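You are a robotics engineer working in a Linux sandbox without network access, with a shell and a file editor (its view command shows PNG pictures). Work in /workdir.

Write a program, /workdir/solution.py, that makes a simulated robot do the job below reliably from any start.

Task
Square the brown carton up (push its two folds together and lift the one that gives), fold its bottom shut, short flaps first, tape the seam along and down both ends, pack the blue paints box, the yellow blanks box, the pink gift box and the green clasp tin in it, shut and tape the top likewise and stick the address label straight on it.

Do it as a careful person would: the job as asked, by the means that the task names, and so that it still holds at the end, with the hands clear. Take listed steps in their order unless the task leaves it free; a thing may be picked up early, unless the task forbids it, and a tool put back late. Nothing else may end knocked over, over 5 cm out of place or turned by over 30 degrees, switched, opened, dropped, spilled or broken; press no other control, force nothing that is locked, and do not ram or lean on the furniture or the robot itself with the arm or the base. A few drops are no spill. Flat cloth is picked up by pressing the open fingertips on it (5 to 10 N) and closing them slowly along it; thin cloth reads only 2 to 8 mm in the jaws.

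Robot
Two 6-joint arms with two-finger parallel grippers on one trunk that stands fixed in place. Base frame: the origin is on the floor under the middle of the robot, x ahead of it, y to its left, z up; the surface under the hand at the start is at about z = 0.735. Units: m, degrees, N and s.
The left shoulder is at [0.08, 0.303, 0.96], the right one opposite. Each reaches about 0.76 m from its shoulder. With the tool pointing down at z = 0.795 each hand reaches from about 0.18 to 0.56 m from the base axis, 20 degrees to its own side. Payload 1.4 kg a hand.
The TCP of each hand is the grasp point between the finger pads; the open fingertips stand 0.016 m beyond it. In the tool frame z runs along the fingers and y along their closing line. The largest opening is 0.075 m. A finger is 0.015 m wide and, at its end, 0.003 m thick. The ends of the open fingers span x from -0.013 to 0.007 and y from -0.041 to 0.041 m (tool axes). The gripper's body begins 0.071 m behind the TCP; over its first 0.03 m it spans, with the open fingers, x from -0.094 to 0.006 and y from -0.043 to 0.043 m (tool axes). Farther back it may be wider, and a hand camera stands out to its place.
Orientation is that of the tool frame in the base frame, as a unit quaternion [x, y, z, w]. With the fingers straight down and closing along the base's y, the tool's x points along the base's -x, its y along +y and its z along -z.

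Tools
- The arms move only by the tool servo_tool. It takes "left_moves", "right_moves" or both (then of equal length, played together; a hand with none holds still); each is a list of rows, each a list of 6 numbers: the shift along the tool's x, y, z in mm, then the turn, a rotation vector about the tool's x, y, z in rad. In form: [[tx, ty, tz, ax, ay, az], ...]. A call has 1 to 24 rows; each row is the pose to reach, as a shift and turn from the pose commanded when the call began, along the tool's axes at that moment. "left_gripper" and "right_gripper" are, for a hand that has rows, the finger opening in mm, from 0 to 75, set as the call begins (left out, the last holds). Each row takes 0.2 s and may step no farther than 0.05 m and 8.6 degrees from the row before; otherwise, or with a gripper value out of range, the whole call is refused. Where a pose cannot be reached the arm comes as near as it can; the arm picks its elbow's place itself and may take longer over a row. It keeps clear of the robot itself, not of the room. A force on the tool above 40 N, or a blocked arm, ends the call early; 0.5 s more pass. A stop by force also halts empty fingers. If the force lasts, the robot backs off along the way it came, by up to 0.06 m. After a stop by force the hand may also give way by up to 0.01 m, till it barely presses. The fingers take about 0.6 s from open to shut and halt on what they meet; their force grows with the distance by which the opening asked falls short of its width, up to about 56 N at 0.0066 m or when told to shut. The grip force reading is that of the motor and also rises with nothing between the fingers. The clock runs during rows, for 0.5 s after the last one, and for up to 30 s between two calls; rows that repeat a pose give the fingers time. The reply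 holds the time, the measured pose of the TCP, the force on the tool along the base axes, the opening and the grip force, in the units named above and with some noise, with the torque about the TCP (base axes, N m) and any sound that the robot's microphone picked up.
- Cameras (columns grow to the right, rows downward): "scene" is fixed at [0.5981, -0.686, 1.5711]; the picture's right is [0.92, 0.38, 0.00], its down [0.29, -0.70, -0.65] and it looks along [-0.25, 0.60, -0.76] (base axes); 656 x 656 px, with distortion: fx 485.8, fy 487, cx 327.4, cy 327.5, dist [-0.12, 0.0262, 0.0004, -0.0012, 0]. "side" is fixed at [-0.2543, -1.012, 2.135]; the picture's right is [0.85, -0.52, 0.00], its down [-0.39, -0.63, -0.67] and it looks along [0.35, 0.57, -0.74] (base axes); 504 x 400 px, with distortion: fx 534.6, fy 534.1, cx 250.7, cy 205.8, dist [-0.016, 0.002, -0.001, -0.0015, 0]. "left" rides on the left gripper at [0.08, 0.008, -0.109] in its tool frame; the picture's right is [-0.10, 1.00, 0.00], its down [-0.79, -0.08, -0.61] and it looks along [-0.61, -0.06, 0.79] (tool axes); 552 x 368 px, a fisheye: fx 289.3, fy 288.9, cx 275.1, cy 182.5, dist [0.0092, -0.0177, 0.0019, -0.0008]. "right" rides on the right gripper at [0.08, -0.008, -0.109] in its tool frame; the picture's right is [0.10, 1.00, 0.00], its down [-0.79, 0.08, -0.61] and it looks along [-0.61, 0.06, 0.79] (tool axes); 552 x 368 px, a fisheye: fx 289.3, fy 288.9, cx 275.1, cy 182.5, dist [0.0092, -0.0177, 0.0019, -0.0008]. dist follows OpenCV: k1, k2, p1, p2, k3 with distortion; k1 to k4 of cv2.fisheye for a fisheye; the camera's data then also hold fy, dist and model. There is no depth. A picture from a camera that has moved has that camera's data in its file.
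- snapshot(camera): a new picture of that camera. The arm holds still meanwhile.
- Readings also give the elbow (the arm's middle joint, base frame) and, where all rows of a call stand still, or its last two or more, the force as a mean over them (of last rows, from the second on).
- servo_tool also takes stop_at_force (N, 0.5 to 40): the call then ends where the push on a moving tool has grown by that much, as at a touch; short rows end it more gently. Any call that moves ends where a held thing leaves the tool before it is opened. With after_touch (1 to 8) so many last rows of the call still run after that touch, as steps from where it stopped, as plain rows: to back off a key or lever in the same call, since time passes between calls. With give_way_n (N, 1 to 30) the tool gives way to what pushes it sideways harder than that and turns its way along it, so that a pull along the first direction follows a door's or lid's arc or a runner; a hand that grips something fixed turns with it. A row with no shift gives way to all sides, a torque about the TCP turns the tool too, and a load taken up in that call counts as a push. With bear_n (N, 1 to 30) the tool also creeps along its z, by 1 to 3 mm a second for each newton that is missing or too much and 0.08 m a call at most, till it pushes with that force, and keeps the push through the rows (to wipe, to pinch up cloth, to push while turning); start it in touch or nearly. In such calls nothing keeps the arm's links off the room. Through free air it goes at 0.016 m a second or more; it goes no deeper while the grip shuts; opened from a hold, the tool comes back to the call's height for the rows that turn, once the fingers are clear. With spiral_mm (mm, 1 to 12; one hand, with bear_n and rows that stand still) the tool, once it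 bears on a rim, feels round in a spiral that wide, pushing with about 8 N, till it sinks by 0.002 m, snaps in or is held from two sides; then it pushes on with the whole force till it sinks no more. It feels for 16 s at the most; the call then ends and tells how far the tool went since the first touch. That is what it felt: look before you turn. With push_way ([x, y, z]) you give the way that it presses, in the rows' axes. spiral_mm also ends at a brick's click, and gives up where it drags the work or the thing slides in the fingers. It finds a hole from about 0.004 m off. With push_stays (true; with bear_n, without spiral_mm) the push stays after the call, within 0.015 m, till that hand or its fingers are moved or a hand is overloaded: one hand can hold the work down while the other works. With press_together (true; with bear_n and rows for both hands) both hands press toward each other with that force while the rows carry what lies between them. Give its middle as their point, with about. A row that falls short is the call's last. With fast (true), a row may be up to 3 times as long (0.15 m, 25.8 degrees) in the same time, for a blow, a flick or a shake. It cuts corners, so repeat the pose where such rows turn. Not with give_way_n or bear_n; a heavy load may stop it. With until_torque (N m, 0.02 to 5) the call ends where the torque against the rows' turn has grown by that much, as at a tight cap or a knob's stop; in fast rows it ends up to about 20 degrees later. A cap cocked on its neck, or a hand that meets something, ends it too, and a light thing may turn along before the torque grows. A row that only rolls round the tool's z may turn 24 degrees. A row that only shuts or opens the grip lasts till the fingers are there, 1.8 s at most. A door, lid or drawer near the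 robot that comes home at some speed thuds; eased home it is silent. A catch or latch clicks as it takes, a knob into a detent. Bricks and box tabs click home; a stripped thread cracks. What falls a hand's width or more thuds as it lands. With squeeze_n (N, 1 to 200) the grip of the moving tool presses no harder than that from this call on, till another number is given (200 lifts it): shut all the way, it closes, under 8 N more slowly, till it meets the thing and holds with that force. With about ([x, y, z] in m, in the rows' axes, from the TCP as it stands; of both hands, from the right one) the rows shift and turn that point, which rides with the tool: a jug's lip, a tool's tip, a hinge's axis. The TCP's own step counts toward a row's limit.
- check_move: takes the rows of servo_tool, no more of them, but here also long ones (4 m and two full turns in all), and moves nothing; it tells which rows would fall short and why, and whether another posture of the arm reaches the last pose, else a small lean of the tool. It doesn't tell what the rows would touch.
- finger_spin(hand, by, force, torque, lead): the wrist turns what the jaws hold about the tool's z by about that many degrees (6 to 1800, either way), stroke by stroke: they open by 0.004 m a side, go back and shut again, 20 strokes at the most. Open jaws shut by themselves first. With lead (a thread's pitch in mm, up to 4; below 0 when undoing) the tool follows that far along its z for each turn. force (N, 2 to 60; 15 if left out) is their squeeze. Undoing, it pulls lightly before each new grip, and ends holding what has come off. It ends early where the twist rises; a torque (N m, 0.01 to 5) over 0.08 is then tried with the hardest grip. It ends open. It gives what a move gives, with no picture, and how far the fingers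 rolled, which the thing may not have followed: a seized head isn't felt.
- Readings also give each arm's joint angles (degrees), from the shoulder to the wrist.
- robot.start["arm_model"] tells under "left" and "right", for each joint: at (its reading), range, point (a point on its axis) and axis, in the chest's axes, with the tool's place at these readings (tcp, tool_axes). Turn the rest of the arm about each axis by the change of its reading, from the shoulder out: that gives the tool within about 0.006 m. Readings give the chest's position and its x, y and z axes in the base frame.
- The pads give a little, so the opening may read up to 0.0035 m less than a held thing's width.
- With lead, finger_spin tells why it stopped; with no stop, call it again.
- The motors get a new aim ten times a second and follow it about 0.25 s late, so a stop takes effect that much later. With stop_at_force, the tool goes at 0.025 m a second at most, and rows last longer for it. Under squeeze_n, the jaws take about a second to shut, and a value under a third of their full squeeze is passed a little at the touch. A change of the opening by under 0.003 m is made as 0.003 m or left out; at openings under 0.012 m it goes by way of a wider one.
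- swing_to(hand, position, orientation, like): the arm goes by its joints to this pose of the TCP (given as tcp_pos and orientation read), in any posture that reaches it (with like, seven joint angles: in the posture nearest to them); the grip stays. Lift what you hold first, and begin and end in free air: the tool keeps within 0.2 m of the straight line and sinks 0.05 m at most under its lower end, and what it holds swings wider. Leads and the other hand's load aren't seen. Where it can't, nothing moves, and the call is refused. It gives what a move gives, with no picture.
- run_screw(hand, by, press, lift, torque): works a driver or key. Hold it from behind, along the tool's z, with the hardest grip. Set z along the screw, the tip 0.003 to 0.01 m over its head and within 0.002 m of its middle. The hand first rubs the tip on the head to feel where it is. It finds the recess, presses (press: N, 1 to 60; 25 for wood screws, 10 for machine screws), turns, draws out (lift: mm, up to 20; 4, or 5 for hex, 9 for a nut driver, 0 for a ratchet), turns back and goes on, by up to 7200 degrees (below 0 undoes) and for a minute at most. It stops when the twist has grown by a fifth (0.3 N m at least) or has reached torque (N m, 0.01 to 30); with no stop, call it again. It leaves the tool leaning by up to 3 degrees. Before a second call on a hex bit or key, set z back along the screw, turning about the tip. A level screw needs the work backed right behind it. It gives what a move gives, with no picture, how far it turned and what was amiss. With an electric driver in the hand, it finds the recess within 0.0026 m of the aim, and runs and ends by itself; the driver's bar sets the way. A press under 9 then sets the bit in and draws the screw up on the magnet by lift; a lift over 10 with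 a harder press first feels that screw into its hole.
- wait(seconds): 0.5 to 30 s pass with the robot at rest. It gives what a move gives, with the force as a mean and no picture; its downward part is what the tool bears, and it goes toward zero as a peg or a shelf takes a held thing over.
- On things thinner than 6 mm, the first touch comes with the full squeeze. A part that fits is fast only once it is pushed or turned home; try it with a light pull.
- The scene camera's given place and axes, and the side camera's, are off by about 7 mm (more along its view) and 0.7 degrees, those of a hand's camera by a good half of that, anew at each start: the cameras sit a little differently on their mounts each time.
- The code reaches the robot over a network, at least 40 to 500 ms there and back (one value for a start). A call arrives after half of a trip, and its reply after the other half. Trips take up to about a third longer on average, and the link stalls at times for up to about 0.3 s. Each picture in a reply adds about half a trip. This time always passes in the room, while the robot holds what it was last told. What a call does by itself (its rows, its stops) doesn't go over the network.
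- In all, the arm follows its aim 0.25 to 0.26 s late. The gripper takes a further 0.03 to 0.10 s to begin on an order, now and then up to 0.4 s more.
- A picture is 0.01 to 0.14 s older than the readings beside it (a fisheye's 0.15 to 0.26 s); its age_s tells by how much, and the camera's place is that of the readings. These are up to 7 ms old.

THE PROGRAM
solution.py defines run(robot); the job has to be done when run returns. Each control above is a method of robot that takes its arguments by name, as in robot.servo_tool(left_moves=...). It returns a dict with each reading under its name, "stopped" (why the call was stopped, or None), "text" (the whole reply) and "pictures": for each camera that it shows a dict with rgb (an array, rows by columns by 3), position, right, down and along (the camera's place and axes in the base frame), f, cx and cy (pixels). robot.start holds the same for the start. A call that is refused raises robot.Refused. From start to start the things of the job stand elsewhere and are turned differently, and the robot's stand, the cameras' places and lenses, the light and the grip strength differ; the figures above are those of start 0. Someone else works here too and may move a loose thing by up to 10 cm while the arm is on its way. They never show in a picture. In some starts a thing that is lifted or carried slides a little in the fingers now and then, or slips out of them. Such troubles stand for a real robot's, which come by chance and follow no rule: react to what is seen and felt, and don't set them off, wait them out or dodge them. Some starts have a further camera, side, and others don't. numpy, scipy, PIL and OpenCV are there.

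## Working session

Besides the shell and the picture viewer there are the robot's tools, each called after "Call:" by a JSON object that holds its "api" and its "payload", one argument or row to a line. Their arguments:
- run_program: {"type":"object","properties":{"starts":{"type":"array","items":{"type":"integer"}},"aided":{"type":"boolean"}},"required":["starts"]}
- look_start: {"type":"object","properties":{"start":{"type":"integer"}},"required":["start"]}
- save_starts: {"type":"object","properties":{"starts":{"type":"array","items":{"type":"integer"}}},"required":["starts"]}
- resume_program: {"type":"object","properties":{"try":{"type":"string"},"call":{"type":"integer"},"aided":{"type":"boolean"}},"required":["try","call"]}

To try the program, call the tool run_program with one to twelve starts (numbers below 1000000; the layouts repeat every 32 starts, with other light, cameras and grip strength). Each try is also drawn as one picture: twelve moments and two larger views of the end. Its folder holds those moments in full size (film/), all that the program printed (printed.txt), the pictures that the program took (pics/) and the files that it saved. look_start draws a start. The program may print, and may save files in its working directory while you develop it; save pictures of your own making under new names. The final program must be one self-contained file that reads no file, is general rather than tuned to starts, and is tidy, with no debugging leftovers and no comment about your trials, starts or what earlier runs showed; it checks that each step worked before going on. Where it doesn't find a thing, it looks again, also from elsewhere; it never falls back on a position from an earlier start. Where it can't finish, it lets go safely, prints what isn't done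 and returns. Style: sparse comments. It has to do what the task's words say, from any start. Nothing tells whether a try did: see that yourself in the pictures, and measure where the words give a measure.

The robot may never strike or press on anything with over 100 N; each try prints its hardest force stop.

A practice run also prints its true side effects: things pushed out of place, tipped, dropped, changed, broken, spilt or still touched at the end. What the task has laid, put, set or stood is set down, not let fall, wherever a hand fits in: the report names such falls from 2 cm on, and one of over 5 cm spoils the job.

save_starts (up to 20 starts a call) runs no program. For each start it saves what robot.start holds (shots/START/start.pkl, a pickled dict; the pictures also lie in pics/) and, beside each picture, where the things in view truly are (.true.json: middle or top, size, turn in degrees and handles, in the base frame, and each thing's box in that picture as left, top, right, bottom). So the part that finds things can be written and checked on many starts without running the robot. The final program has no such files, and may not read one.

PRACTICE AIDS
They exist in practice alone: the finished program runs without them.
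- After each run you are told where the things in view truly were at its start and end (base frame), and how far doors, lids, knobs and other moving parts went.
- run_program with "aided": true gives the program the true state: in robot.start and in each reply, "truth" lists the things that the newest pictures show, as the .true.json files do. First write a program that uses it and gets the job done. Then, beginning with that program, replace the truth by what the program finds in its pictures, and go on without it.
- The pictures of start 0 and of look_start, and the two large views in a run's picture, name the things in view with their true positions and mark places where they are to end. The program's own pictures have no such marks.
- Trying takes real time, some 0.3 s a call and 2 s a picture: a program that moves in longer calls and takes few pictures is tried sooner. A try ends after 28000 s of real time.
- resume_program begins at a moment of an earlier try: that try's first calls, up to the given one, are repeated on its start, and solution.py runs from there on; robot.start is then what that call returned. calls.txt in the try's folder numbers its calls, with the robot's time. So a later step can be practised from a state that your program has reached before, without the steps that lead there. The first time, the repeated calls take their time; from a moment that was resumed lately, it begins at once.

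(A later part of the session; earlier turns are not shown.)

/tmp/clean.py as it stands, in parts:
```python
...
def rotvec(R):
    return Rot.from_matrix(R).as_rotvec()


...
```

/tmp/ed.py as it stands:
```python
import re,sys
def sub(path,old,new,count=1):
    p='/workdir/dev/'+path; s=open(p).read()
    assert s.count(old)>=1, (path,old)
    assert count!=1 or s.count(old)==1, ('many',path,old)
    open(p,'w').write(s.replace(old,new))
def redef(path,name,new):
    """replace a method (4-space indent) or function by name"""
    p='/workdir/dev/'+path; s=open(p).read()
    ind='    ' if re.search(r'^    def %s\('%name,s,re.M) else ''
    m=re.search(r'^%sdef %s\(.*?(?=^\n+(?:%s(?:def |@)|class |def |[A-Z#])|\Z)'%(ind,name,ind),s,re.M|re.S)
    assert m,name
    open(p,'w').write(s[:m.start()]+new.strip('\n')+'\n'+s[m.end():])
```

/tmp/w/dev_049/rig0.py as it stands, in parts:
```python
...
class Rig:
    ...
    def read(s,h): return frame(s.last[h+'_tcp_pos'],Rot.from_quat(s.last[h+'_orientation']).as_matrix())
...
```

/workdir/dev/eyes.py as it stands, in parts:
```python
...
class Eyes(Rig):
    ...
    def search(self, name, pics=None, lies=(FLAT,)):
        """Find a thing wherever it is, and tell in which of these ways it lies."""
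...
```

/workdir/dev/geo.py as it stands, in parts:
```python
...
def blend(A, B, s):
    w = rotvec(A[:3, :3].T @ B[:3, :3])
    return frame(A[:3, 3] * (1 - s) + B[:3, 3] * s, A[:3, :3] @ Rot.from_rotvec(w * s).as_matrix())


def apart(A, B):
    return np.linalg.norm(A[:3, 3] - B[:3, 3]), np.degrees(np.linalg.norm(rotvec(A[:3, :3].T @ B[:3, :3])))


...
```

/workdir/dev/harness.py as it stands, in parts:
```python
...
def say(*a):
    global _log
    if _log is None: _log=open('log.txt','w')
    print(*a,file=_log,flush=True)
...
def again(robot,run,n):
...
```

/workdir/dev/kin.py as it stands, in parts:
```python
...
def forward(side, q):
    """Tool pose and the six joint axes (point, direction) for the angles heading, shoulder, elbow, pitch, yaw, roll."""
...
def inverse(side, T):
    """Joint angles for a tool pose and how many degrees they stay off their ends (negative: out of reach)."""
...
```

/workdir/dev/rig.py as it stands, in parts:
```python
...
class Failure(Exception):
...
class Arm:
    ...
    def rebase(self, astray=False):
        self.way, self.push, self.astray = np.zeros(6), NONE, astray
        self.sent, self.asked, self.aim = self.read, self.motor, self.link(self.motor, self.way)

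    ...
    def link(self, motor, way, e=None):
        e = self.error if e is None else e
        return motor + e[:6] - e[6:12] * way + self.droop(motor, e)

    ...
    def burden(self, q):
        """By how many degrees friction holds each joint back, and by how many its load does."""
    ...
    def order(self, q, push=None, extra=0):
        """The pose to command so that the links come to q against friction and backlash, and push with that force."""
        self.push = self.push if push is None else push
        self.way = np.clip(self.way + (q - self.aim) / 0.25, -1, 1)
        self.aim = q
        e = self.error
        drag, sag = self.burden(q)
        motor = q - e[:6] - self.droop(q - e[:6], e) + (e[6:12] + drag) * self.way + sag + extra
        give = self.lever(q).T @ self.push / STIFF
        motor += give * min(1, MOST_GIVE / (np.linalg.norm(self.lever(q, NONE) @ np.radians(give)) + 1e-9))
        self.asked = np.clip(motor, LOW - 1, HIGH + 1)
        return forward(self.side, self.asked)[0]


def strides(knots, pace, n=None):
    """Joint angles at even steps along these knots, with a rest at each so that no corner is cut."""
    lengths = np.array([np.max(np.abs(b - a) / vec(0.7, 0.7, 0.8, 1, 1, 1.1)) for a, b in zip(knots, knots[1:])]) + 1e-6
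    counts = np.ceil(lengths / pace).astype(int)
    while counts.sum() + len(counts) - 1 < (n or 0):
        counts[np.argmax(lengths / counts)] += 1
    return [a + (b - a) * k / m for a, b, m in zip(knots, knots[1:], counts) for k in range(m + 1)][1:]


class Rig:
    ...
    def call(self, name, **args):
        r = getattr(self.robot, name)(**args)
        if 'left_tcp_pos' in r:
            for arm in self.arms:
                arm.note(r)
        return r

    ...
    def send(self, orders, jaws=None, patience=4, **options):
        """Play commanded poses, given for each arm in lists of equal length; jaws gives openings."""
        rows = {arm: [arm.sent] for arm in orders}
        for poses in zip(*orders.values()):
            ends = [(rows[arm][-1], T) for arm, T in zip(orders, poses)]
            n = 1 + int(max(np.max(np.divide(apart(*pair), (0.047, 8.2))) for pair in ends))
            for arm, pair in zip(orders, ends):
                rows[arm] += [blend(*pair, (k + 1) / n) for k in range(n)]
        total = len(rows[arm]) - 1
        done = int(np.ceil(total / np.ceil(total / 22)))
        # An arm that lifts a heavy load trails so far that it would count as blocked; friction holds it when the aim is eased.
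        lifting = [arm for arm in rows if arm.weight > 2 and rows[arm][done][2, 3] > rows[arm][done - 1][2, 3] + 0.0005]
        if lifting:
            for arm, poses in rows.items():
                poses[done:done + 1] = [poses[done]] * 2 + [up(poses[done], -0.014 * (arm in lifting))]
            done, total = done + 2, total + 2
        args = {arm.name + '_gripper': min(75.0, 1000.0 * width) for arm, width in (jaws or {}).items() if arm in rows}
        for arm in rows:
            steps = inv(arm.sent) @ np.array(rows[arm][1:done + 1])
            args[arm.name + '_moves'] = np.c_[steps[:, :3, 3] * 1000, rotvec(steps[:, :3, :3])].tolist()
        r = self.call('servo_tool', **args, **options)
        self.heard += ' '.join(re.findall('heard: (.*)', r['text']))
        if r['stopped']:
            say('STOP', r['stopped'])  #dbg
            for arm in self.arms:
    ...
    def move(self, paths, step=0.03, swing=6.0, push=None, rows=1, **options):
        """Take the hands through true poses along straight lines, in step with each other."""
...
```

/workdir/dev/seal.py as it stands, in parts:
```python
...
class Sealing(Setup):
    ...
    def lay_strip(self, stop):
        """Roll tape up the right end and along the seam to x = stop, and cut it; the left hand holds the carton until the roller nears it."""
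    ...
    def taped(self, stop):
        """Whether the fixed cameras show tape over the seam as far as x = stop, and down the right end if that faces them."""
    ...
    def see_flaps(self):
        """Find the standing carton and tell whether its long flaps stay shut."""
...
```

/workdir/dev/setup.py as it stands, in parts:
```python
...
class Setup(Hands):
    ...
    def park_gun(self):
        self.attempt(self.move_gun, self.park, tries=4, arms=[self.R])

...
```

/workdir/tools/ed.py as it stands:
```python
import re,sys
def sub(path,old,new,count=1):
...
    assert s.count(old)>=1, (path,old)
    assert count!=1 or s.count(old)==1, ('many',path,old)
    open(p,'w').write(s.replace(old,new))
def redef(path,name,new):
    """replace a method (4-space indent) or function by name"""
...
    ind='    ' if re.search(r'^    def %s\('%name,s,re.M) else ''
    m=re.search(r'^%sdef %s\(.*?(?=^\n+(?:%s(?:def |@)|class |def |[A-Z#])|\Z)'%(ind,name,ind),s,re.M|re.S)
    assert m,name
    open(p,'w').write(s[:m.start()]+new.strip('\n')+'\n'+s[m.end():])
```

Call:
{"api": "resume_program", "payload": {
  "try": "089_start43",
  "call": 348
}}

```text
start 43: the program ran to its end; ended at 559 s after 32 calls; force stops 0; side effects: order gun is still touched; picture: runs/096_start43/film.png
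truly, at the start (base frame, m): brown carton middle [0.295, 0.013, 0.737], turned -86.0 degrees; blue paints box middle [0.349, 0.197, 0.754], turned -11.0 degrees; brown carton inside top [0.251, 0.01, 0.813], turned -86.0 degrees; yellow blanks box middle [0.243, 0.219, 0.752], turned 103.0 degrees; pink gift box middle [0.292, 0.339, 0.749], turned 42.0 degrees; green clasp tin middle [0.435, -0.545, 0.752], turned 89.0 degrees; address label middle [0.591, 0.17, 0.81], turned -78.0 degrees; brown carton back wall middle [0.305, -0.136, 0.746], turned to 178.0 degrees (shut 90.0, open 0.0); brown carton back bottom flap middle [0.216, -0.142, 0.746], turned to 0.0 degrees (shut 90.0, open 0.0); brown carton right wall middle [0.307, -0.172, 0.739], turned to 2.0 degrees (shut 90.0, open 0.0); brown carton right bottom flap middle [0.222, -0.177, 0.739], turned to -0.0 degrees (shut 90.0, open 0.0); brown carton back top flap middle [0.393, -0.131, 0.746], turned to 0.0 degrees (shut 90.0, open 0.0); brown carton front bottom flap middle [0.207, 0.007, 0.737], turned to 0.0 degrees (shut 90.0, open 0.0); brown carton left wall middle [0.293, 0.048, 0.743], turned to 2.0 degrees (shut 90.0, open 0.0); brown carton left bottom flap middle [0.208, 0.043, 0.743], turned to 0.0 degrees (shut 90.0, open 0.0); brown carton right top flap middle [0.392, -0.166, 0.739], turned to -0.0 degrees (shut 90.0, open 0.0)
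truly, at the end (base frame, m): brown carton middle [0.524, 0.035, 0.861], turned 115.0 degrees; blue paints box middle [0.453, 0.37, 0.754], turned 10.0 degrees; brown carton inside top [0.454, 0.002, 0.906], turned 115.0 degrees; yellow blanks box middle [0.243, 0.222, 0.752], turned 95.0 degrees; pink gift box middle [0.292, 0.339, 0.749], turned 42.0 degrees; green clasp tin middle [0.435, -0.545, 0.752], turned 89.0 degrees; address label middle [0.591, 0.17, 0.81], turned -78.0 degrees; red tape gun middle [0.446, -0.071, 1.046], turned 163.0 degrees; brown carton left bottom flap middle [0.485, -0.064, 0.907], turned to 92.0 degrees (shut 90.0, open 0.0); brown carton back bottom flap middle [0.419, -0.013, 0.912], turned to 90.4 degrees (shut 90.0, open 0.0); brown carton front bottom flap middle [0.489, 0.019, 0.912], turned to 90.4 degrees (shut 90.0, open 0.0); brown carton right bottom flap middle [0.423, 0.07, 0.907], turned to 91.9 degrees (shut 90.0, open 0.0); brown carton left wall middle [0.501, -0.099, 0.861], turned to 89.7 degrees (shut 90.0, open 0.0); brown carton back wall middle [0.384, -0.029, 0.861], turned to 90.3 degrees (shut 90.0, open 0.0); brown carton right wall middle [0.407, 0.104, 0.861], turned to 89.7 degrees (shut 90.0, open 0.0); brown carton left top flap middle [0.501, -0.1, 0.777], turned to -1.3 degrees (shut 90.0, open 0.0)
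truly, parts that move: brown carton back wall turns from 90 (shut) to 0 (open) degrees: 178 at the start, 90.2 to 178 on the way, 90.3 at the end; brown carton back bottom flap turns from 90 (shut) to 0 (open) degrees: 0 at the start, 0 to 90.5 on the way, 90.4 at the end; brown carton right wall turns from 90 (shut) to 0 (open) degrees: 2 at the start, 2 to 89.8 on the way, 89.7 at the end; brown carton right bottom flap turns from 90 (shut) to 0 (open) degrees: -0 at the start, -0 to 92.4 on the way, 91.9 at the end; brown carton back top flap turns from 90 (shut) to 0 (open) degrees: 0 at the start, 0 to 0 on the way, 0 at the end; brown carton front bottom flap turns from 90 (shut) to 0 (open) degrees: 0 at the start, 0 to 90.4 on the way, 90.4 at the end; brown carton left wall turns from 90 (shut) to 0 (open) degrees: 2 at the start, 2 to 89.7 on the way, 89.7 at the end; brown carton left bottom flap turns from 90 (shut) to 0 (open) degrees: 0 at the start, 0 to 92.2 on the way, 92 at the end
```

```bash
cd /workdir && grep -v "^STOP" runs/096_start43/log.txt | cut -c1-200 | sed -n '/^366/,$p' | head -50
```

```text
366 roll [ 58.  12. 126.   0.  -3.] at [55. -4. 17.] P [ 0.4 -0.2 -3.1]  
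  [367] servo_tool stopped in row 7 (right hand): the arm was blocked; the commanded pose is now the measured one ['heard: snap'] of 7
stop [ 0.467 -0.049  1.203] [ 33.1  -8.2 111.9 -19.2  -8.3  16.4] asked [ 33.1  -8.2 111.9 -19.2  -8.3  16.4]
aligned [ 0.466 -0.049  1.186] [ 33.   -8.  112.  -15.8  -8.2  16.5] cmd-meas [ 0.1 -0.3 -0.1 -3.4 -0.   0. ] [0.017 3.757] [-0.3 -0.2 -1.8] 546.7
nt: [0.09, -0.09, -0.02]
right_grip_width: 0.0219
right_grasp_force: 50.6
right_joint angles: [33.0, -8.0, 0.0, 112.0, -15.8, 98.2, 16.5]
right_elbow: [0.046, -0.3089, 1.221]
chest position: [0.0001, -0.0, 0.9601]
chest axes: [[1.0, 0.0, -0.0001], [0.0, 1.0, 0.0], [0.0001, 0.0, 1.0]]
stops so far: 1
stay [ 0.466 -0.05   1.183] [ 33.   -8.  112.1 -15.3  -8.2  16.5] cmd-meas [ 0.1 -0.3 -0.2 -3.9 -0.   0. ] [0.02  4.383] [-0.3  0.6 -3. ] 547.7
up [ 0.465 -0.051  1.175] [ 32.9  -7.9 112.  -13.4  -8.2  16.5] cmd-meas [ 0.2 -0.3 -2.4 -3.6 -0.   0. ] [0.038 6.233] [-2.5 -1.8 -6.4] 548.8
up [ 0.465 -0.05   1.181] [ 33.   -7.9 110.3 -11.5  -8.2  16.5] cmd-meas [ 0.1 -0.2 -3.1 -3.2 -0.   0. ] [0.042 6.55 ] [-3.  -2.5 -7.4] 549.8
up [ 0.466 -0.05   1.192] [ 32.9  -7.7 107.8  -9.3  -8.1  16.5] cmd-meas [ 0.2 -0.2 -3.  -3.2 -0.1  0. ] [0.041 6.383] [-3.5 -2.2 -6.8] 550.8
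up [ 0.465 -0.051  1.204] [ 32.9  -7.6 105.   -6.8  -8.1  16.5] cmd-meas [ 0.2  0.  -2.8 -3.4 -0.1  0. ] [0.039 6.233] [-3.6 -2.7 -6.6] 551.9
up [ 0.466 -0.05   1.214] [ 33.   -7.  102.3  -4.5  -8.1  16.5] cmd-meas [ 0.1 -0.2 -2.7 -3.5 -0.1  0. ] [0.039 6.362] [-3.8 -4.1 -7.2] 552.9
up [ 0.467 -0.049  1.224] [33.  -6.6 99.7 -2.4 -8.1 16.5] cmd-meas [ 0.1 -0.1 -2.9 -3.3 -0.1  0. ] [0.039 6.211] [-2.8 -2.9 -7.1] 554.0
up [ 0.468 -0.049  1.232] [33.  -6.  97.2 -0.5 -8.1 16.5] cmd-meas [ 0.1 -0.1 -3.2 -2.9 -0.1  0. ] [0.041 6.312] [-3.7 -2.8 -7.7] 555.0
  [377] servo_tool stopped in row 1 (right hand): the arm was blocked; the commanded pose is now the measured one [] of 1
down STOP [ 0.466 -0.05   1.196] [ 32.9  -6.  100.9   0.7  -8.   16.8] cmd-meas [ 0.2 -1.2 -1.3 -8.7 -0.2 -0.3] [ 0.057 11.283] [-0.6  0.1 -3.2] 556.3
aligned [ 0.463 -0.051  1.181] [ 32.9  -5.8 101.    3.9  -8.   16.8] cmd-meas [ 0.  -0.2 -0.2 -3.   0.  -0.1] [0.015 3.317] [-0.3 -0.3 -1.8] 557.2
down [ 0.46  -0.054  1.143] [ 32.9  -5.8 105.8   3.3  -8.   16.8] cmd-meas [ 0.  -0.7  0.  -6.9  0.  -0.1] [0.034 7.549] [ 0.6  0.1 -3.4] 558.0
down [ 0.46  -0.054  1.124] [ 32.9  -6.  110.4  -1.4  -8.   17. ] cmd-meas [ 0.  -0.6  0.1 -6.8  0.  -0.3] [0.032 7.234] [ 0.2 -0.1 -2.4] 558.9
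real time 68
```

```bash
cd /workdir && cat > /tmp/e.py <<'E'
exec(open('tools/ed.py').read())
sub('rig',"""        # An arm that lifts a heavy load trails so far that it would count as blocked; friction holds it when the aim is eased.
        lifting = [arm for arm in rows if arm.weight > 2 and rows[arm][done][2, 3] > rows[arm][done - 1][2, 3] + 0.0005]
        if lifting:
            for arm, poses in rows.items():
                poses[done:done + 1] = [poses[done]] * 2 + [up(poses[done], -0.014 * (arm in lifting))]
            done, total = done + 2, total + 2
""","""        eased = {arm: arm.eased(poses[done - 1:done + 1] if done < total else None) for arm, poses in rows.items()}
        if any(eased.values()):
            for arm, poses in rows.items():
                poses[done + 1:done + 1] = [poses[done], *(eased[arm] or [poses[done]])]
            done, total = done + 2, total + 2
""")
sub('rig',"""        return forward(self.side, self.asked)[0]
""","""        return forward(self.side, self.asked)[0]

    def eased(self, step=None):
        \"\"\"A last row in which friction holds a heavy load up, if the hand would else trail so far as to count as blocked.\"\"\"
        before, motor = (inverse(self.side, T)[0] for T in step) if step else (self.asked - self.way, self.asked)
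        drag, sag = self.burden(motor)
        drag_now = drag * np.clip(motor - before, -1, 1)
        if self.weight < 2 or apart(forward(self.side, motor)[0], forward(self.side, motor - drag_now - sag)[0])[1] < 6.5:
            return []
        goal = forward(self.side, motor - drag_now - np.clip(sag, -0.6 * drag, 0.6 * drag))[0]
        return [blend(forward(self.side, motor)[0], goal, min(1, *np.divide((0.045, 8), apart(forward(self.side, motor)[0], goal))))]
""")
E
python3 /tmp/e.py && cat > solution.py <<'E'
import sys; sys.path.insert(0,'/workdir/dev')
from work import *
from harness import *
@guarded
def run(robot):
    g=again(robot,'089_start43',348); R=g.R
    g.lay_strip(0.055)
    for step in (0.03,0.01,0.004):
        g.move({R:up(R.goal,-0.04)},step=step)
        g.move({R:up(R.goal,0.04)},step=step)
    g.park_gun()
    say(g.see_flaps(),g.taped(0.055))
E
sed -n '/^def apart/,/^$/p;/^def blend/,/^$/p' dev/geo.py
```

```text
def blend(A, B, s):
    w = rotvec(A[:3, :3].T @ B[:3, :3])
    return frame(A[:3, 3] * (1 - s) + B[:3, 3] * s, A[:3, :3] @ Rot.from_rotvec(w * s).as_matrix())

def apart(A, B):
    return np.linalg.norm(A[:3, 3] - B[:3, 3]), np.degrees(np.linalg.norm(rotvec(A[:3, :3].T @ B[:3, :3])))
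```

Call:
{"api": "resume_program", "payload": {
  "try": "089_start43",
  "call": 348,
  "aided": true
}}

```text
start 43: the program ran to its end; ended at 551 s after 20 calls; force stops 0; side effects: order gun is still touched; order gun does not stay where it was left; picture: runs/097_start43/film.png
truly, at the start (base frame, m): brown carton middle [0.295, 0.013, 0.737], turned -86.0 degrees; blue paints box middle [0.349, 0.197, 0.754], turned -11.0 degrees; brown carton inside top [0.251, 0.01, 0.813], turned -86.0 degrees; yellow blanks box middle [0.243, 0.219, 0.752], turned 103.0 degrees; pink gift box middle [0.292, 0.339, 0.749], turned 42.0 degrees; green clasp tin middle [0.435, -0.545, 0.752], turned 89.0 degrees; address label middle [0.591, 0.17, 0.81], turned -78.0 degrees; brown carton back wall middle [0.305, -0.136, 0.746], turned to 178.0 degrees (shut 90.0, open 0.0); brown carton back bottom flap middle [0.216, -0.142, 0.746], turned to 0.0 degrees (shut 90.0, open 0.0); brown carton right wall middle [0.307, -0.172, 0.739], turned to 2.0 degrees (shut 90.0, open 0.0); brown carton right bottom flap middle [0.222, -0.177, 0.739], turned to -0.0 degrees (shut 90.0, open 0.0); brown carton back top flap middle [0.393, -0.131, 0.746], turned to 0.0 degrees (shut 90.0, open 0.0); brown carton front bottom flap middle [0.207, 0.007, 0.737], turned to 0.0 degrees (shut 90.0, open 0.0); brown carton left wall middle [0.293, 0.048, 0.743], turned to 2.0 degrees (shut 90.0, open 0.0); brown carton left bottom flap middle [0.208, 0.043, 0.743], turned to 0.0 degrees (shut 90.0, open 0.0); brown carton right top flap middle [0.392, -0.166, 0.739], turned to -0.0 degrees (shut 90.0, open 0.0)
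truly, at the end (base frame, m): brown carton middle [0.525, 0.035, 0.861], turned 115.0 degrees; blue paints box middle [0.453, 0.37, 0.754], turned 10.0 degrees; brown carton inside top [0.455, 0.003, 0.906], turned 115.0 degrees; yellow blanks box middle [0.243, 0.222, 0.752], turned 95.0 degrees; pink gift box middle [0.292, 0.339, 0.749], turned 42.0 degrees; green clasp tin middle [0.435, -0.545, 0.752], turned 89.0 degrees; address label middle [0.591, 0.17, 0.81], turned -78.0 degrees; red tape gun middle [0.473, -0.054, 1.052], turned 132.0 degrees; brown carton left bottom flap middle [0.486, -0.064, 0.907], turned to 92.0 degrees (shut 90.0, open 0.0); brown carton front bottom flap middle [0.49, 0.019, 0.912], turned to 90.4 degrees (shut 90.0, open 0.0); brown carton back bottom flap middle [0.42, -0.013, 0.912], turned to 90.4 degrees (shut 90.0, open 0.0); brown carton right bottom flap middle [0.424, 0.07, 0.907], turned to 91.8 degrees (shut 90.0, open 0.0); brown carton left wall middle [0.502, -0.098, 0.861], turned to 89.7 degrees (shut 90.0, open 0.0); brown carton back wall middle [0.385, -0.029, 0.861], turned to 90.3 degrees (shut 90.0, open 0.0); brown carton right wall middle [0.408, 0.104, 0.861], turned to 89.7 degrees (shut 90.0, open 0.0); brown carton left top flap middle [0.503, -0.099, 0.777], turned to -1.3 degrees (shut 90.0, open 0.0)
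truly, parts that move: brown carton back wall turns from 90 (shut) to 0 (open) degrees: 178 at the start, 90.2 to 178 on the way, 90.3 at the end; brown carton back bottom flap turns from 90 (shut) to 0 (open) degrees: 0 at the start, 0 to 90.5 on the way, 90.4 at the end; brown carton right wall turns from 90 (shut) to 0 (open) degrees: 2 at the start, 2 to 89.8 on the way, 89.7 at the end; brown carton right bottom flap turns from 90 (shut) to 0 (open) degrees: -0 at the start, -0 to 92.4 on the way, 91.8 at the end; brown carton back top flap turns from 90 (shut) to 0 (open) degrees: 0 at the start, 0 to 0 on the way, 0 at the end; brown carton front bottom flap turns from 90 (shut) to 0 (open) degrees: 0 at the start, 0 to 90.4 on the way, 90.4 at the end; brown carton left wall turns from 90 (shut) to 0 (open) degrees: 2 at the start, 2 to 89.7 on the way, 89.7 at the end; brown carton left bottom flap turns from 90 (shut) to 0 (open) degrees: 0 at the start, 0 to 92.2 on the way, 92 at the end
EXC aise Failure(r['stopped'].split(';')[0].split(': ')[-1])
rig.Failure: the arm was blocked
```

```bash
cd /workdir && grep -v "^STOP" runs/097_start43/log.txt | cut -c1-200 | head -50;  grep " r " runs/097_start43/trace.txt | sed -e 's/push.*F/F/' | cut -c1-190 | tail -34
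```

```text
351 roll [-153.75  -45.    112.      0.      0.  ] at [-150.    3.  -48.] P [-0.6  1.1  1.1]  
  [352] servo_tool None ['heard: rip']
352 roll [-123.75  -45.    112.      1.      0.  ] at [-132.   -4.  -47.] P [ 1.8  0.5 -0.2] rip 
353 roll [-129.75  -56.    112.      0.      0.  ] at [-127.   -0.  -57.] P [-0.5  1.   0.6]  
354 roll [-123.75  -52.    112.      2.      0.  ] at [-124.   -2.  -55.] P [1.9 0.6 0.1]  
355 roll [-123.75  -46.    112.      5.5     0.5 ] at [-121.   -1.  -47.] P [4.6 2.  1.3]  
  [356] servo_tool None ['heard: rip']
356 roll [-123.75  -12.    112.      5.5     0.5 ] at [-120.   -3.   -9.] P [4.4 2.2 1. ] rip 
  [357] servo_tool None ['heard: rip']
357 roll [-121.75    2.    112.      3.5     0.5 ] at [-112.   -5.   14.] P [1.7 2.4 0.5] rip 
358 roll [-100.    12.   112.     0.5   -2. ] at [-96.  -4.  17.] P [-0.3  1.  -1.8]  
359 roll [-95.   12.  112.    0.5  -5.5] at [-96.  -4.  16.] P [ 0.3 -0.  -5.6]  
  [360] servo_tool None ['heard: rip, rip']
360 roll [-20.   12.  100.    0.5  -5.5] at [-18.  -4.  14.] P [-0.2  1.8 -4.6] rip, rip 
  [364] servo_tool None ['heard: rip, rip']
364 roll [55.  12.  90.   0.5 -5.5] at [58. -2. 15.] P [ 0.3 -0.1 -5.5] rip, rip 
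  [365] servo_tool None ['heard: rip']
365 roll [ 58.  12. 115.   0.  -3.] at [56. -2. 16.] P [ 0.1 -0.  -3.1] rip 
366 roll [ 58.  12. 126.   0.  -3.] at [55. -4. 17.] P [ 0.5 -0.5 -3.3]  
  [367] servo_tool None ['heard: snap']
367 roll [ 35.  90. 110.   0.   0.] at [ 39.  -5. 105.] P [ 0.1 -0.5 -1.2] snap 
  [368] servo_tool stopped in row 4 (right hand): the arm was blocked; the commanded pose is now the measured one [] of 4
Traceback (most recent call last):
  File "/workdir/dev/harness.py", line 80, in run
    try: f(robot)
         ~^^^^^^^
  File "solution.py", line 9, in run
    g.move({R:up(R.goal,-0.04)},step=step)
    ~~~~~~^^^^^^^^^^^^^^^^^^^^^^^^^^^^^^^^
  File "/workdir/dev/rig.py", line 313, in move
    self.send(orders, **options)
    ~~~~~~~~~^^^^^^^^^^^^^^^^^^^
  File "/workdir/dev/harness.py", line 89, in send
    n=g.robot.n; aims={a:a.aim.copy() for a in orders}; plain(g,orders,jaws,**k); ok=1
                                                        ~~~~~^^^^^^^^^^^^^^^^^^^
  File "/workdir/dev/rig.py", line 283, in send
    raise Failure(r['stopped'].split(';')[0].split(': ')[-1])
rig.Failure: the arm was blocked

real time 54
350 350 travel/send/send r 14 ok q [ -5.   5. 119. -35.  29.  26.] dq [-0.3 -0.1 -0.6  0.2  0.3 -0.5] F [ 0.5 -0.3 -0.9] lag 21 w 0.0219
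349 350 lay_strip/travel r 19 ok q [ -5.   5. 119. -35.  29.  26.] dq [-0.3 -0.1 -0.6  0.2  0.3 -0.5] F [ 0.5 -0.3 -0.9] lag 21 w 0.0219
351 351 lay_strip/roll/move r 3 ok q [ -2.   9. 130. -49.  26.  23.] dq [0.2 0.1 0.1 0.6 0.  0.2] F [-0.1  0.2 -2.8] lag 32 w 0.0219
352 352 lay_strip/roll/move r 4 ok q [  3.   7. 132. -50.  21.  23.] dq [-0.3  0.4  0.  -1.1 -0.5 -0.9] F [ 1.1 -1.1 -3.8] lag 29 w 0.0219
353 353 lay_strip/roll/move r 2 ok q [  2.   9. 133. -52.  22.  20.] dq [ 0.2  0.5 -0.2 -0.1  0.3  0.2] F [ 1.1 -0.3 -2.8] lag 30 w 0.0219
354 354 lay_strip/roll/move r 2 ok q [  3.   8. 133. -51.  21.  20.] dq [-0.1  0.9 -0.2 -0.6  0.3  0.1] F [ 1.8 -2.2 -3.6] lag 31 w 0.0219
355 355 lay_strip/roll/move r 3 ok q [  3.   7. 133. -50.  21.  20.] dq [ 0.2  0.5 -0.1 -0.6  0.4  0.3] F [ 2.3 -4.9 -3.9] lag 39 w 0.0219
356 356 lay_strip/roll/move r 5 ok q [  3.   3. 128. -41.  21.  20.] dq [ 0.3  0.3 -0.2 -0.8  0.3  0.5] F [ 2.1 -4.1 -3.3] lag 37 w 0.0219
357 357 lay_strip/roll/move r 3 ok q [  3.   1. 126. -38.  21.  20.] dq [ 0.7 -0.4 -0.4 -1.2  0.5  1.5] F [ 0.  -1.7 -1. ] lag 22 w 0.0219
358 358 lay_strip/roll/move r 3 ok q [  7.  -1. 126. -35.  17.  20.] dq [ 0.3  0.4 -0.6 -1.   0.7  0.4] F [2.4 0.1 1. ] lag 8 w 0.0219
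359 359 lay_strip/roll/move r 2 ok q [  8.  -2. 126. -35.  16.  20.] dq [ 0.   0.3 -0.8 -0.2  0.3 -0.2] F [3.1 0.2 3.4] lag 22 w 0.0219
360 360 lay_strip/roll/move r 13 ok q [ 30.  -6. 125. -30.  -6.   8.] dq [-0.1  0.3  0.2 -1.4  0.2  0.4] F [1.4 0.  1.9] lag 24 w 0.0219
364 364 lay_strip/roll/move r 13 ok q [ 49.   1. 117. -28. -25.  -2.] dq [ 0.1  0.1 -0.3 -0.3  0.4  0.1] F [ 0.8 -0.7  1.8] lag 25 w 0.0219
365 365 lay_strip/roll/move r 5 ok q [ 34.  -3. 129. -36. -10.  23.] dq [ 0.2 -0.4 -0.  -0.3 -0.6 -0.5] F [ 0.8 -0.1  0.4] lag 2 w 0.0219
366 366 lay_strip/roll/move r 2 ok q [ 27.  -1. 134. -43.  -3.  34.] dq [-0.1 -0.3 -0.5  0.1 -0.3 -0.4] F [-1.  -0.2  1. ] lag 2 w 0.0219
367 367 lay_strip/roll/move r 4 ok q [ 33.  -7. 112. -15.  -9.  18.] dq [ 0.2 -0.5 -0.6 -1.2  0.1  0.2] F [-0.2  0.8 -1.7] lag 23 w 0.0219
```

```bash
cd /workdir && cat > /tmp/e.py <<'E'
exec(open('tools/ed.py').read())
redef('rig','eased','''    def eased(self):
        """Rows to end with, in which friction holds a heavy load up, if the hand would else trail so far as to count as blocked."""
        drag, sag = self.burden(self.asked)
        poses = [forward(self.side, self.asked - drag * self.way - part)[0] for part in (-drag * self.way, np.clip(sag, -0.6 * drag, 0.6 * drag), sag)]
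        return [poses[0], poses[0], poses[1]] if self.weight > 2 and apart(poses[0], poses[2])[1] > 6.5 else []
''')
redef('rig','send','''    def send(self, orders, jaws=None, **options):
        """Play commanded poses, given for each arm in lists of equal length; jaws gives openings."""
        ends = {arm: arm.eased() for arm in orders}
        self.play({arm: poses + (ends[arm] or poses[-1:] * max(map(len, ends.values()))) for arm, poses in orders.items()}, jaws, **options)

    def play(self, orders, jaws=None, patience=4, **options):
        rows = {arm: [arm.sent] for arm in orders}
        for poses in zip(*orders.values()):
            ends = [(rows[arm][-1], T) for arm, T in zip(orders, poses)]
            n = 1 + int(max(np.max(np.divide(apart(*pair), (0.047, 8.2))) for pair in ends))
            for arm, pair in zip(orders, ends):
                rows[arm] += [blend(*pair, (k + 1) / n) for k in range(n)]
        total = len(rows[arm]) - 1
        done = int(np.ceil(total / np.ceil(total / 24)))
        args = {arm.name + '_gripper': min(75.0, 1000.0 * width) for arm, width in (jaws or {}).items() if arm in rows}
        for arm in rows:
            steps = inv(arm.sent) @ np.array(rows[arm][1:done + 1])
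            args[arm.name + '_moves'] = np.c_[steps[:, :3, 3] * 1000, rotvec(steps[:, :3, :3])].tolist()
        r = self.call('servo_tool', **args, **options)
        self.heard += ' '.join(re.findall('heard: (.*)', r['text']))
        # A hand that merely trails under its load counts as blocked when the call ends.
        trailing = any(arm.weight > 2 and f'row {done} ({arm.name} hand): the arm was blocked;' in (r['stopped'] or '')
                       and apart(rows[arm][done], arm.read)[1] < 15 for arm in rows)
        if r['stopped'] and not trailing:
            say('STOP', r['stopped'])  #dbg
            for arm in self.arms:
                arm.rebase(astray=True)
            raise Failure(r['stopped'].split(';')[0].split(': ')[-1])
        short = re.search(r'(\\w+) hand out of reach\\D*(\\d+).*?short by ([\\d.]+) m and ([\\d.]+) deg', r['text'])
        done, miss = (int(short[2]), vec(short[3], short[4])) if short else (done, 0)
        for arm, (*_, before, last) in ((arm, rows[arm][:done + 1]) for arm in rows):
            arm.sent = last
            if short and short[1] == arm.name:
                arm.sent, arm.astray = blend(last, before, min(1, np.mean(miss / np.add(apart(last, before), 1e-6)))), True
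        for arm in self.arms if trailing else ():
            arm.sent = arm.read
        if np.any(miss > vec(0.03, 15)) or not patience:
            for arm in rows:
                arm.aim = arm.link(arm.motor, arm.way)
            raise Failure(f'the {short[1]} arm is in the way of the robot')
        if done < total:
            self.play({arm: rows[arm][done + 1:] for arm in rows}, patience=patience - bool(short), **options)
''')
E
python3 /tmp/e.py; cat tools/ed.py | head -40; grep -n "def send" -A8 dev/rig.py | head -20; grep -n "\.send(" dev/{eyes,hands,setup,seal,work}.py tools/*.py | head
```

```text
import re,sys
def sub(path,old,new,count=1):
    p='/workdir/dev/'+path.replace('.py','')+'.py'; s=open(p).read()
    assert s.count(old)>=1, (path,old)
    assert count!=1 or s.count(old)==1, ('many',path,old)
    open(p,'w').write(s.replace(old,new))
def redef(path,name,new):
    """replace a method (4-space indent) or function by name"""
    p='/workdir/dev/'+path.replace('.py','')+'.py'; s=open(p).read()
    ind='    ' if re.search(r'^    def %s\('%name,s,re.M) else ''
    m=re.search(r'^%sdef %s\(.*?(?=^\n+(?:%s(?:def |@)|class |def |[A-Z#])|\Z)'%(ind,name,ind),s,re.M|re.S)
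    assert m,name
    open(p,'w').write(s[:m.start()]+new.strip('\n')+'\n'+s[m.end():])
254:    def send(self, orders, jaws=None, **options):
255-        """Play commanded poses, given for each arm in lists of equal length; jaws gives openings."""
256-        ends = {arm: arm.eased() for arm in orders}
257-        self.play({arm: poses + (ends[arm] or poses[-1:] * max(map(len, ends.values()))) for arm, poses in orders.items()}, jaws, **options)
258-
259-    def play(self, orders, jaws=None, patience=4, **options):
260-        rows = {arm: [arm.sent] for arm in orders}
261-        for poses in zip(*orders.values()):
262-            ends = [(rows[arm][-1], T) for arm, T in zip(orders, poses)]
```

Call:
{"api": "resume_program", "payload": {
  "try": "089_start43",
  "call": 348,
  "aided": true
}}

```text
start 43: the program ran to its end; ended at 595 s after 46 calls; force stops 0; side effects: none; picture: runs/098_start43/film.png
truly, at the start (base frame, m): brown carton middle [0.295, 0.013, 0.737], turned -86.0 degrees; blue paints box middle [0.349, 0.197, 0.754], turned -11.0 degrees; brown carton inside top [0.251, 0.01, 0.813], turned -86.0 degrees; yellow blanks box middle [0.243, 0.219, 0.752], turned 103.0 degrees; pink gift box middle [0.292, 0.339, 0.749], turned 42.0 degrees; green clasp tin middle [0.435, -0.545, 0.752], turned 89.0 degrees; address label middle [0.591, 0.17, 0.81], turned -78.0 degrees; brown carton back wall middle [0.305, -0.136, 0.746], turned to 178.0 degrees (shut 90.0, open 0.0); brown carton back bottom flap middle [0.216, -0.142, 0.746], turned to 0.0 degrees (shut 90.0, open 0.0); brown carton right wall middle [0.307, -0.172, 0.739], turned to 2.0 degrees (shut 90.0, open 0.0); brown carton right bottom flap middle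 [0.222, -0.177, 0.739], turned to -0.0 degrees (shut 90.0, open 0.0); brown carton back top flap middle [0.393, -0.131, 0.746], turned to 0.0 degrees (shut 90.0, open 0.0); brown carton front bottom flap middle [0.207, 0.007, 0.737], turned to 0.0 degrees (shut 90.0, open 0.0); brown carton left wall middle [0.293, 0.048, 0.743], turned to 2.0 degrees (shut 90.0, open 0.0); brown carton left bottom flap middle [0.208, 0.043, 0.743], turned to 0.0 degrees (shut 90.0, open 0.0); brown carton right top flap middle [0.392, -0.166, 0.739], turned to -0.0 degrees (shut 90.0, open 0.0)
truly, at the end (base frame, m): brown carton middle [0.525, 0.035, 0.861], turned 115.0 degrees; blue paints box middle [0.453, 0.37, 0.754], turned 10.0 degrees; brown carton inside top [0.455, 0.003, 0.906], turned 115.0 degrees; yellow blanks box middle [0.243, 0.222, 0.752], turned 95.0 degrees; pink gift box middle [0.292, 0.339, 0.749], turned 42.0 degrees; green clasp tin middle [0.435, -0.545, 0.752], turned 89.0 degrees; address label middle [0.591, 0.17, 0.81], turned -78.0 degrees; brown carton right wall middle [0.408, 0.104, 0.861], turned to 89.7 degrees (shut 90.0, open 0.0); brown carton right bottom flap middle [0.424, 0.07, 0.907], turned to 92.0 degrees (shut 90.0, open 0.0); red tape gun middle [0.301, -0.493, 0.764], turned -110.0 degrees; brown carton right top flap middle [0.408, 0.105, 0.777], turned to -0.0 degrees (shut 90.0, open 0.0); brown carton back bottom flap middle [0.42, -0.013, 0.912], turned to 90.4 degrees (shut 90.0, open 0.0); brown carton front bottom flap middle [0.49, 0.019, 0.912], turned to 90.4 degrees (shut 90.0, open 0.0); brown carton back wall middle [0.385, -0.029, 0.861], turned to 90.3 degrees (shut 90.0, open 0.0); brown carton left bottom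 flap middle [0.486, -0.064, 0.907], turned to 92.0 degrees (shut 90.0, open 0.0); brown carton back top flap middle [0.387, -0.028, 0.773], turned to 2.0 degrees (shut 90.0, open 0.0)
truly, parts that move: brown carton back wall turns from 90 (shut) to 0 (open) degrees: 178 at the start, 90.2 to 178 on the way, 90.3 at the end; brown carton back bottom flap turns from 90 (shut) to 0 (open) degrees: 0 at the start, 0 to 90.5 on the way, 90.4 at the end; brown carton right wall turns from 90 (shut) to 0 (open) degrees: 2 at the start, 2 to 89.8 on the way, 89.7 at the end; brown carton right bottom flap turns from 90 (shut) to 0 (open) degrees: -0 at the start, -0 to 92.5 on the way, 92 at the end; brown carton back top flap turns from 90 (shut) to 0 (open) degrees: 0 at the start, 0 to 2 on the way, 2 at the end; brown carton front bottom flap turns from 90 (shut) to 0 (open) degrees: 0 at the start, 0 to 90.4 on the way, 90.4 at the end; brown carton left wall turns from 90 (shut) to 0 (open) degrees: 2 at the start, 2 to 89.7 on the way, 89.7 at the end; brown carton left bottom flap turns from 90 (shut) to 0 (open) degrees: 0 at the start, 0 to 92.3 on the way, 92 at the end
```

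```bash
cd /workdir && grep -v "^STOP" runs/098_start43/log.txt | cut -c1-200 | head -50;  grep " r " runs/098_start43/trace.txt | sed -e 's/push.*F/F/' | cut -c1-190 | tail -24
```

```text
351 roll [-153.75  -45.    112.      0.      0.  ] at [-153.    0.  -46.] P [-0.3  1.1  0.7]  
352 roll [-123.75  -45.    112.      1.      0.  ] at [-132.   -5.  -47.] P [1.4 1.9 0.8]  
353 roll [-129.75  -56.    112.      0.      0.  ] at [-128.   -1.  -57.] P [-0.6  1.7  1. ]  
354 roll [-123.75  -52.    112.      2.      0.  ] at [-123.   -1.  -55.] P [1.5 1.6 0.8]  
355 roll [-123.75  -46.    112.      5.5     0.5 ] at [-121.   -1.  -47.] P [4.4 2.5 1.6]  
  [356] servo_tool None ['heard: rip']
356 roll [-123.75  -12.    112.      5.5     0.5 ] at [-119.   -3.   -9.] P [4.2 2.4 1.4] rip 
357 roll [-121.75    2.    112.      3.5     0.5 ] at [-96.   3.  18.] P [ 1.1 -0.  -1. ]  
358 roll [-96.105  12.    112.      0.5    -2.   ] at [-91.  -2.  18.] P [ 0.3 -0.9 -3. ]  
  [359] servo_tool None ['heard: rip']
359 roll [-91.105  12.    112.      0.5    -5.5  ] at [-90.  -1.  17.] P [ 1.1 -2.5 -7.1] rip 
  [360] servo_tool None ['heard: rip, rip']
360 roll [-20.   12.  100.    0.5  -5.5] at [-19.  -5.  15.] P [-0.   1.6 -4.7] rip, rip 
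  [364] servo_tool None ['heard: rip, rip']
364 roll [55.  12.  90.   0.5 -5.5] at [58. -1. 14.] P [ 0.3 -0.1 -5.4] rip, rip 
  [365] servo_tool None ['heard: rip']
365 roll [ 58.  12. 115.   0.  -3.] at [56. -1. 15.] P [ 0.7 -1.1 -3.8] rip 
366 roll [ 58.  12. 126.   0.  -3.] at [56. -3. 17.] P [ 0.5 -0.5 -3.4]  
  [367] servo_tool None ['heard: snap']
367 roll [ 35.  90. 110.   0.   0.] at [ 36.  -3. 100.] P [ 0.2 -0.5 -1. ] snap 
  [368] servo_tool stopped in row 5 (right hand): the arm was blocked; the commanded pose is now the measured one [] of 5
  [370] servo_tool stopped in row 7 (right hand): the arm was blocked; the commanded pose is now the measured one [] of 7
386 saw gun [   0.286   -0.534 -109.004] 0.86/94 err [-11.5  -3.3   1. ]
  flaps 84,49:0.90/240 79,88:0.92/242 89,49:0.90/240 89,88:0.94/247
392 carton [0.442 0.003] [115.   1.  90.  90.  90.  88.] 0.92/152/1.0 0.97/95/1.0 | C[0.525, 0.035, 0.861] y115 t90 bbfk=90.4 bwk=90.3 fbf=90.4 lbf=92 rbf=92 rw=89.7
  tape [62. 62. 61. 59. 60. 61. 61. 61. 61. 60. 62. 59.]
  tape [60. 61. 60. 59. 61. 59. 61. 60. 59. 60. 60. 59.]
  tape [15. 12. 10.]
  tape [28. 27. 26.]
True True
real time 105
359 359 lay_strip/roll/move r 2 ok q [  8.  -2. 127. -35.  15.  20.] dq [-0.3  0.3 -0.8  0.1  1.1  0.5] F [1.2 0.  3.4] lag 20 w 0.0219
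360 360 lay_strip/roll/move r 13 ok q [ 30.  -6. 125. -30.  -6.   8.] dq [-0.1  0.3 -0.  -1.2  0.1  0.2] F [1.6 1.1 2.7] lag 24 w 0.0219
364 364 lay_strip/roll/move r 13 ok q [ 49.   1. 117. -28. -25.  -2.] dq [ 0.1  0.1 -0.2 -0.3  0.4  0.1] F [ 1.4 -0.2  2.6] lag 25 w 0.0219
365 365 lay_strip/roll/move r 5 ok q [ 34.  -3. 129. -36. -10.  23.] dq [-0.1 -0.4  0.1 -0.1 -0.2 -0.2] F [-0.6 -0.5 -0.3] lag 1 w 0.0219
366 366 lay_strip/roll/move r 2 ok q [ 27.  -1. 134. -43.  -3.  34.] dq [-0.1 -0.3 -0.5  0.3 -0.3 -0.1] F [-0.6  0.2  0.7] lag 2 w 0.0219
367 367 lay_strip/roll/move r 4 ok q [ 33.  -7. 112. -15.  -9.  18.] dq [ 0.2 -0.6 -0.2 -0.7 -0.2  0.1] F [ 0.3  0.4 -3. ] lag 27 w 0.0219
368 368 _run_code/move r 2 ok q [ 33.  -6. 120. -24.  -9.  18.] dq [ 0.1  1.4  0.3  2.1 -0.2  0.3] F [-0.4  0.2 -1.8] lag 0 w 0.0219
369 369 _run_code/move r 2 ok q [ 33.  -7. 112. -15.  -9.  18.] dq [ 0.2 -1.6  0.2 -3.4 -0.3 -0.1] F [-0.9  0.4 -2.9] lag 11 w 0.0219
370 370 _run_code/move r 4 ok q [ 33.  -6. 120. -24.  -9.  18.] dq [ 0.3 -0.1  0.8 -0.7 -0.4 -0.1] F [-0.2  0.1 -2.2] lag 0 w 0.0219
371 371 _run_code/move r 4 ok q [ 33.  -7. 112. -15.  -9.  18.] dq [ 0.2 -1.   0.8 -3.7 -0.4 -0.4] F [ 0.2 -0.9 -3.5] lag 19 w 0.0219
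372 372 _run_code/move r 10 ok q [ 33.  -6. 120. -24.  -9.  18.] dq [ 0.2 -0.  -0.1 -3.4 -0.4 -0.4] F [ 0.2 -0.5 -3.7] lag 20 w 0.0219
373 373 _run_code/move r 10 ok q [ 33.  -7. 112. -15.  -9.  18.] dq [ 0.2 -0.6  0.  -2.9 -0.4 -0.4] F [ 1.1  1.1 -2.9] lag 19 w 0.0219
374 375 put/lower_to/travel r 20 ok q [-22.   7. 135.  39.   1. -95.] dq [ 1.4  1.3 -0.1 -2.7  2.   3.5] F [-0.1  0.6 -2.9] lag 22 w 0.0219
376 376 put/lower_to/move r 3 ok q [-22.  16. 139.  26.   1. -95.] dq [ 1.3  1.1 -0.8 -0.6  1.4  1.6] F [0.2 0.3 0.4] lag 18 w 0.0219
377 377 put/lower_to/settle r 1 ok q [-22.  16. 139.  26.   1. -95.] dq [ 1.4  1.1 -0.8 -1.1  1.3  1.6] F [-0.1  0.1  0.5] lag 18 w 0.0219
378 378 put/lower_to/settle r 2 ok q [-22.  16. 139.  26.   1. -95.] dq [ 0.6  1.   0.2 -1.8  0.6  0.6] F [ 2.2  0.  -4.6] lag 29 w 0.0219
379 379 put/lower_to/move r 1 ok q [-22.  18. 140.  22.   1. -95.] dq [ 1.3  1.  -0.3 -1.  -1.6  1.2] F [-0.6 -0.3  0.6] lag 15 w 0.0219
380 380 put/lower_to/move r 1 ok q [-22.  20. 140.  21.   1. -95.] dq [ 1.5  1.  -0.6 -0.9 -2.4  1.8] F [-1.8  0.3  1.8] lag 14 w 0.0219
381 381 put/lower_to/move r 1 ok q [-22.  21. 141.  19.   1. -95.] dq [ 1.6  0.1 -0.8  0.1 -2.6  1.9] F [-3.5 -0.6  8. ] lag 14 w 0.0219
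382 382 put/lower_to/move r 1 ok q [-22.  22. 141.  18.   1. -95.] dq [ 1.7 -0.8 -0.9  1.2 -2.8  2. ] F [-5.3  1.7 13.9] lag 15 w 0.0219
383 383 put/lower_to/move r 1 ok q [-22.  20. 141.  20.   1. -95.] dq [ 1.8  0.7 -0.8 -0.5 -2.6  2.1] F [-2.1 -1.1  2.3] lag 7 w 0.0219
384 384 move_gun/put/grip r 3 ok q [-22.  20. 141.  20.   1. -95.] dq [ 1.6  0.6 -0.8 -1.   0.7  2. ] F [-1.3  0.1 -1. ] lag 16 w 0.0458
385 385 move_gun/put/move r 4 ok q [-22.   5. 134.  42.   1. -95.] dq [ 1.3  0.4  0.  -3.7  1.   1.5] F [-0.3  1.2 -1.5] lag 19 w 0.0458
387 388 see_flaps/stand_aside/travel r 14 ok q [-90. -12. 101.  78.   0.   0.] dq [-0.4 -0.7  4.7 -2.7  2.4 -0.2] F [ 0.2  0.1 -2. ] lag 28 w 0.0458
```

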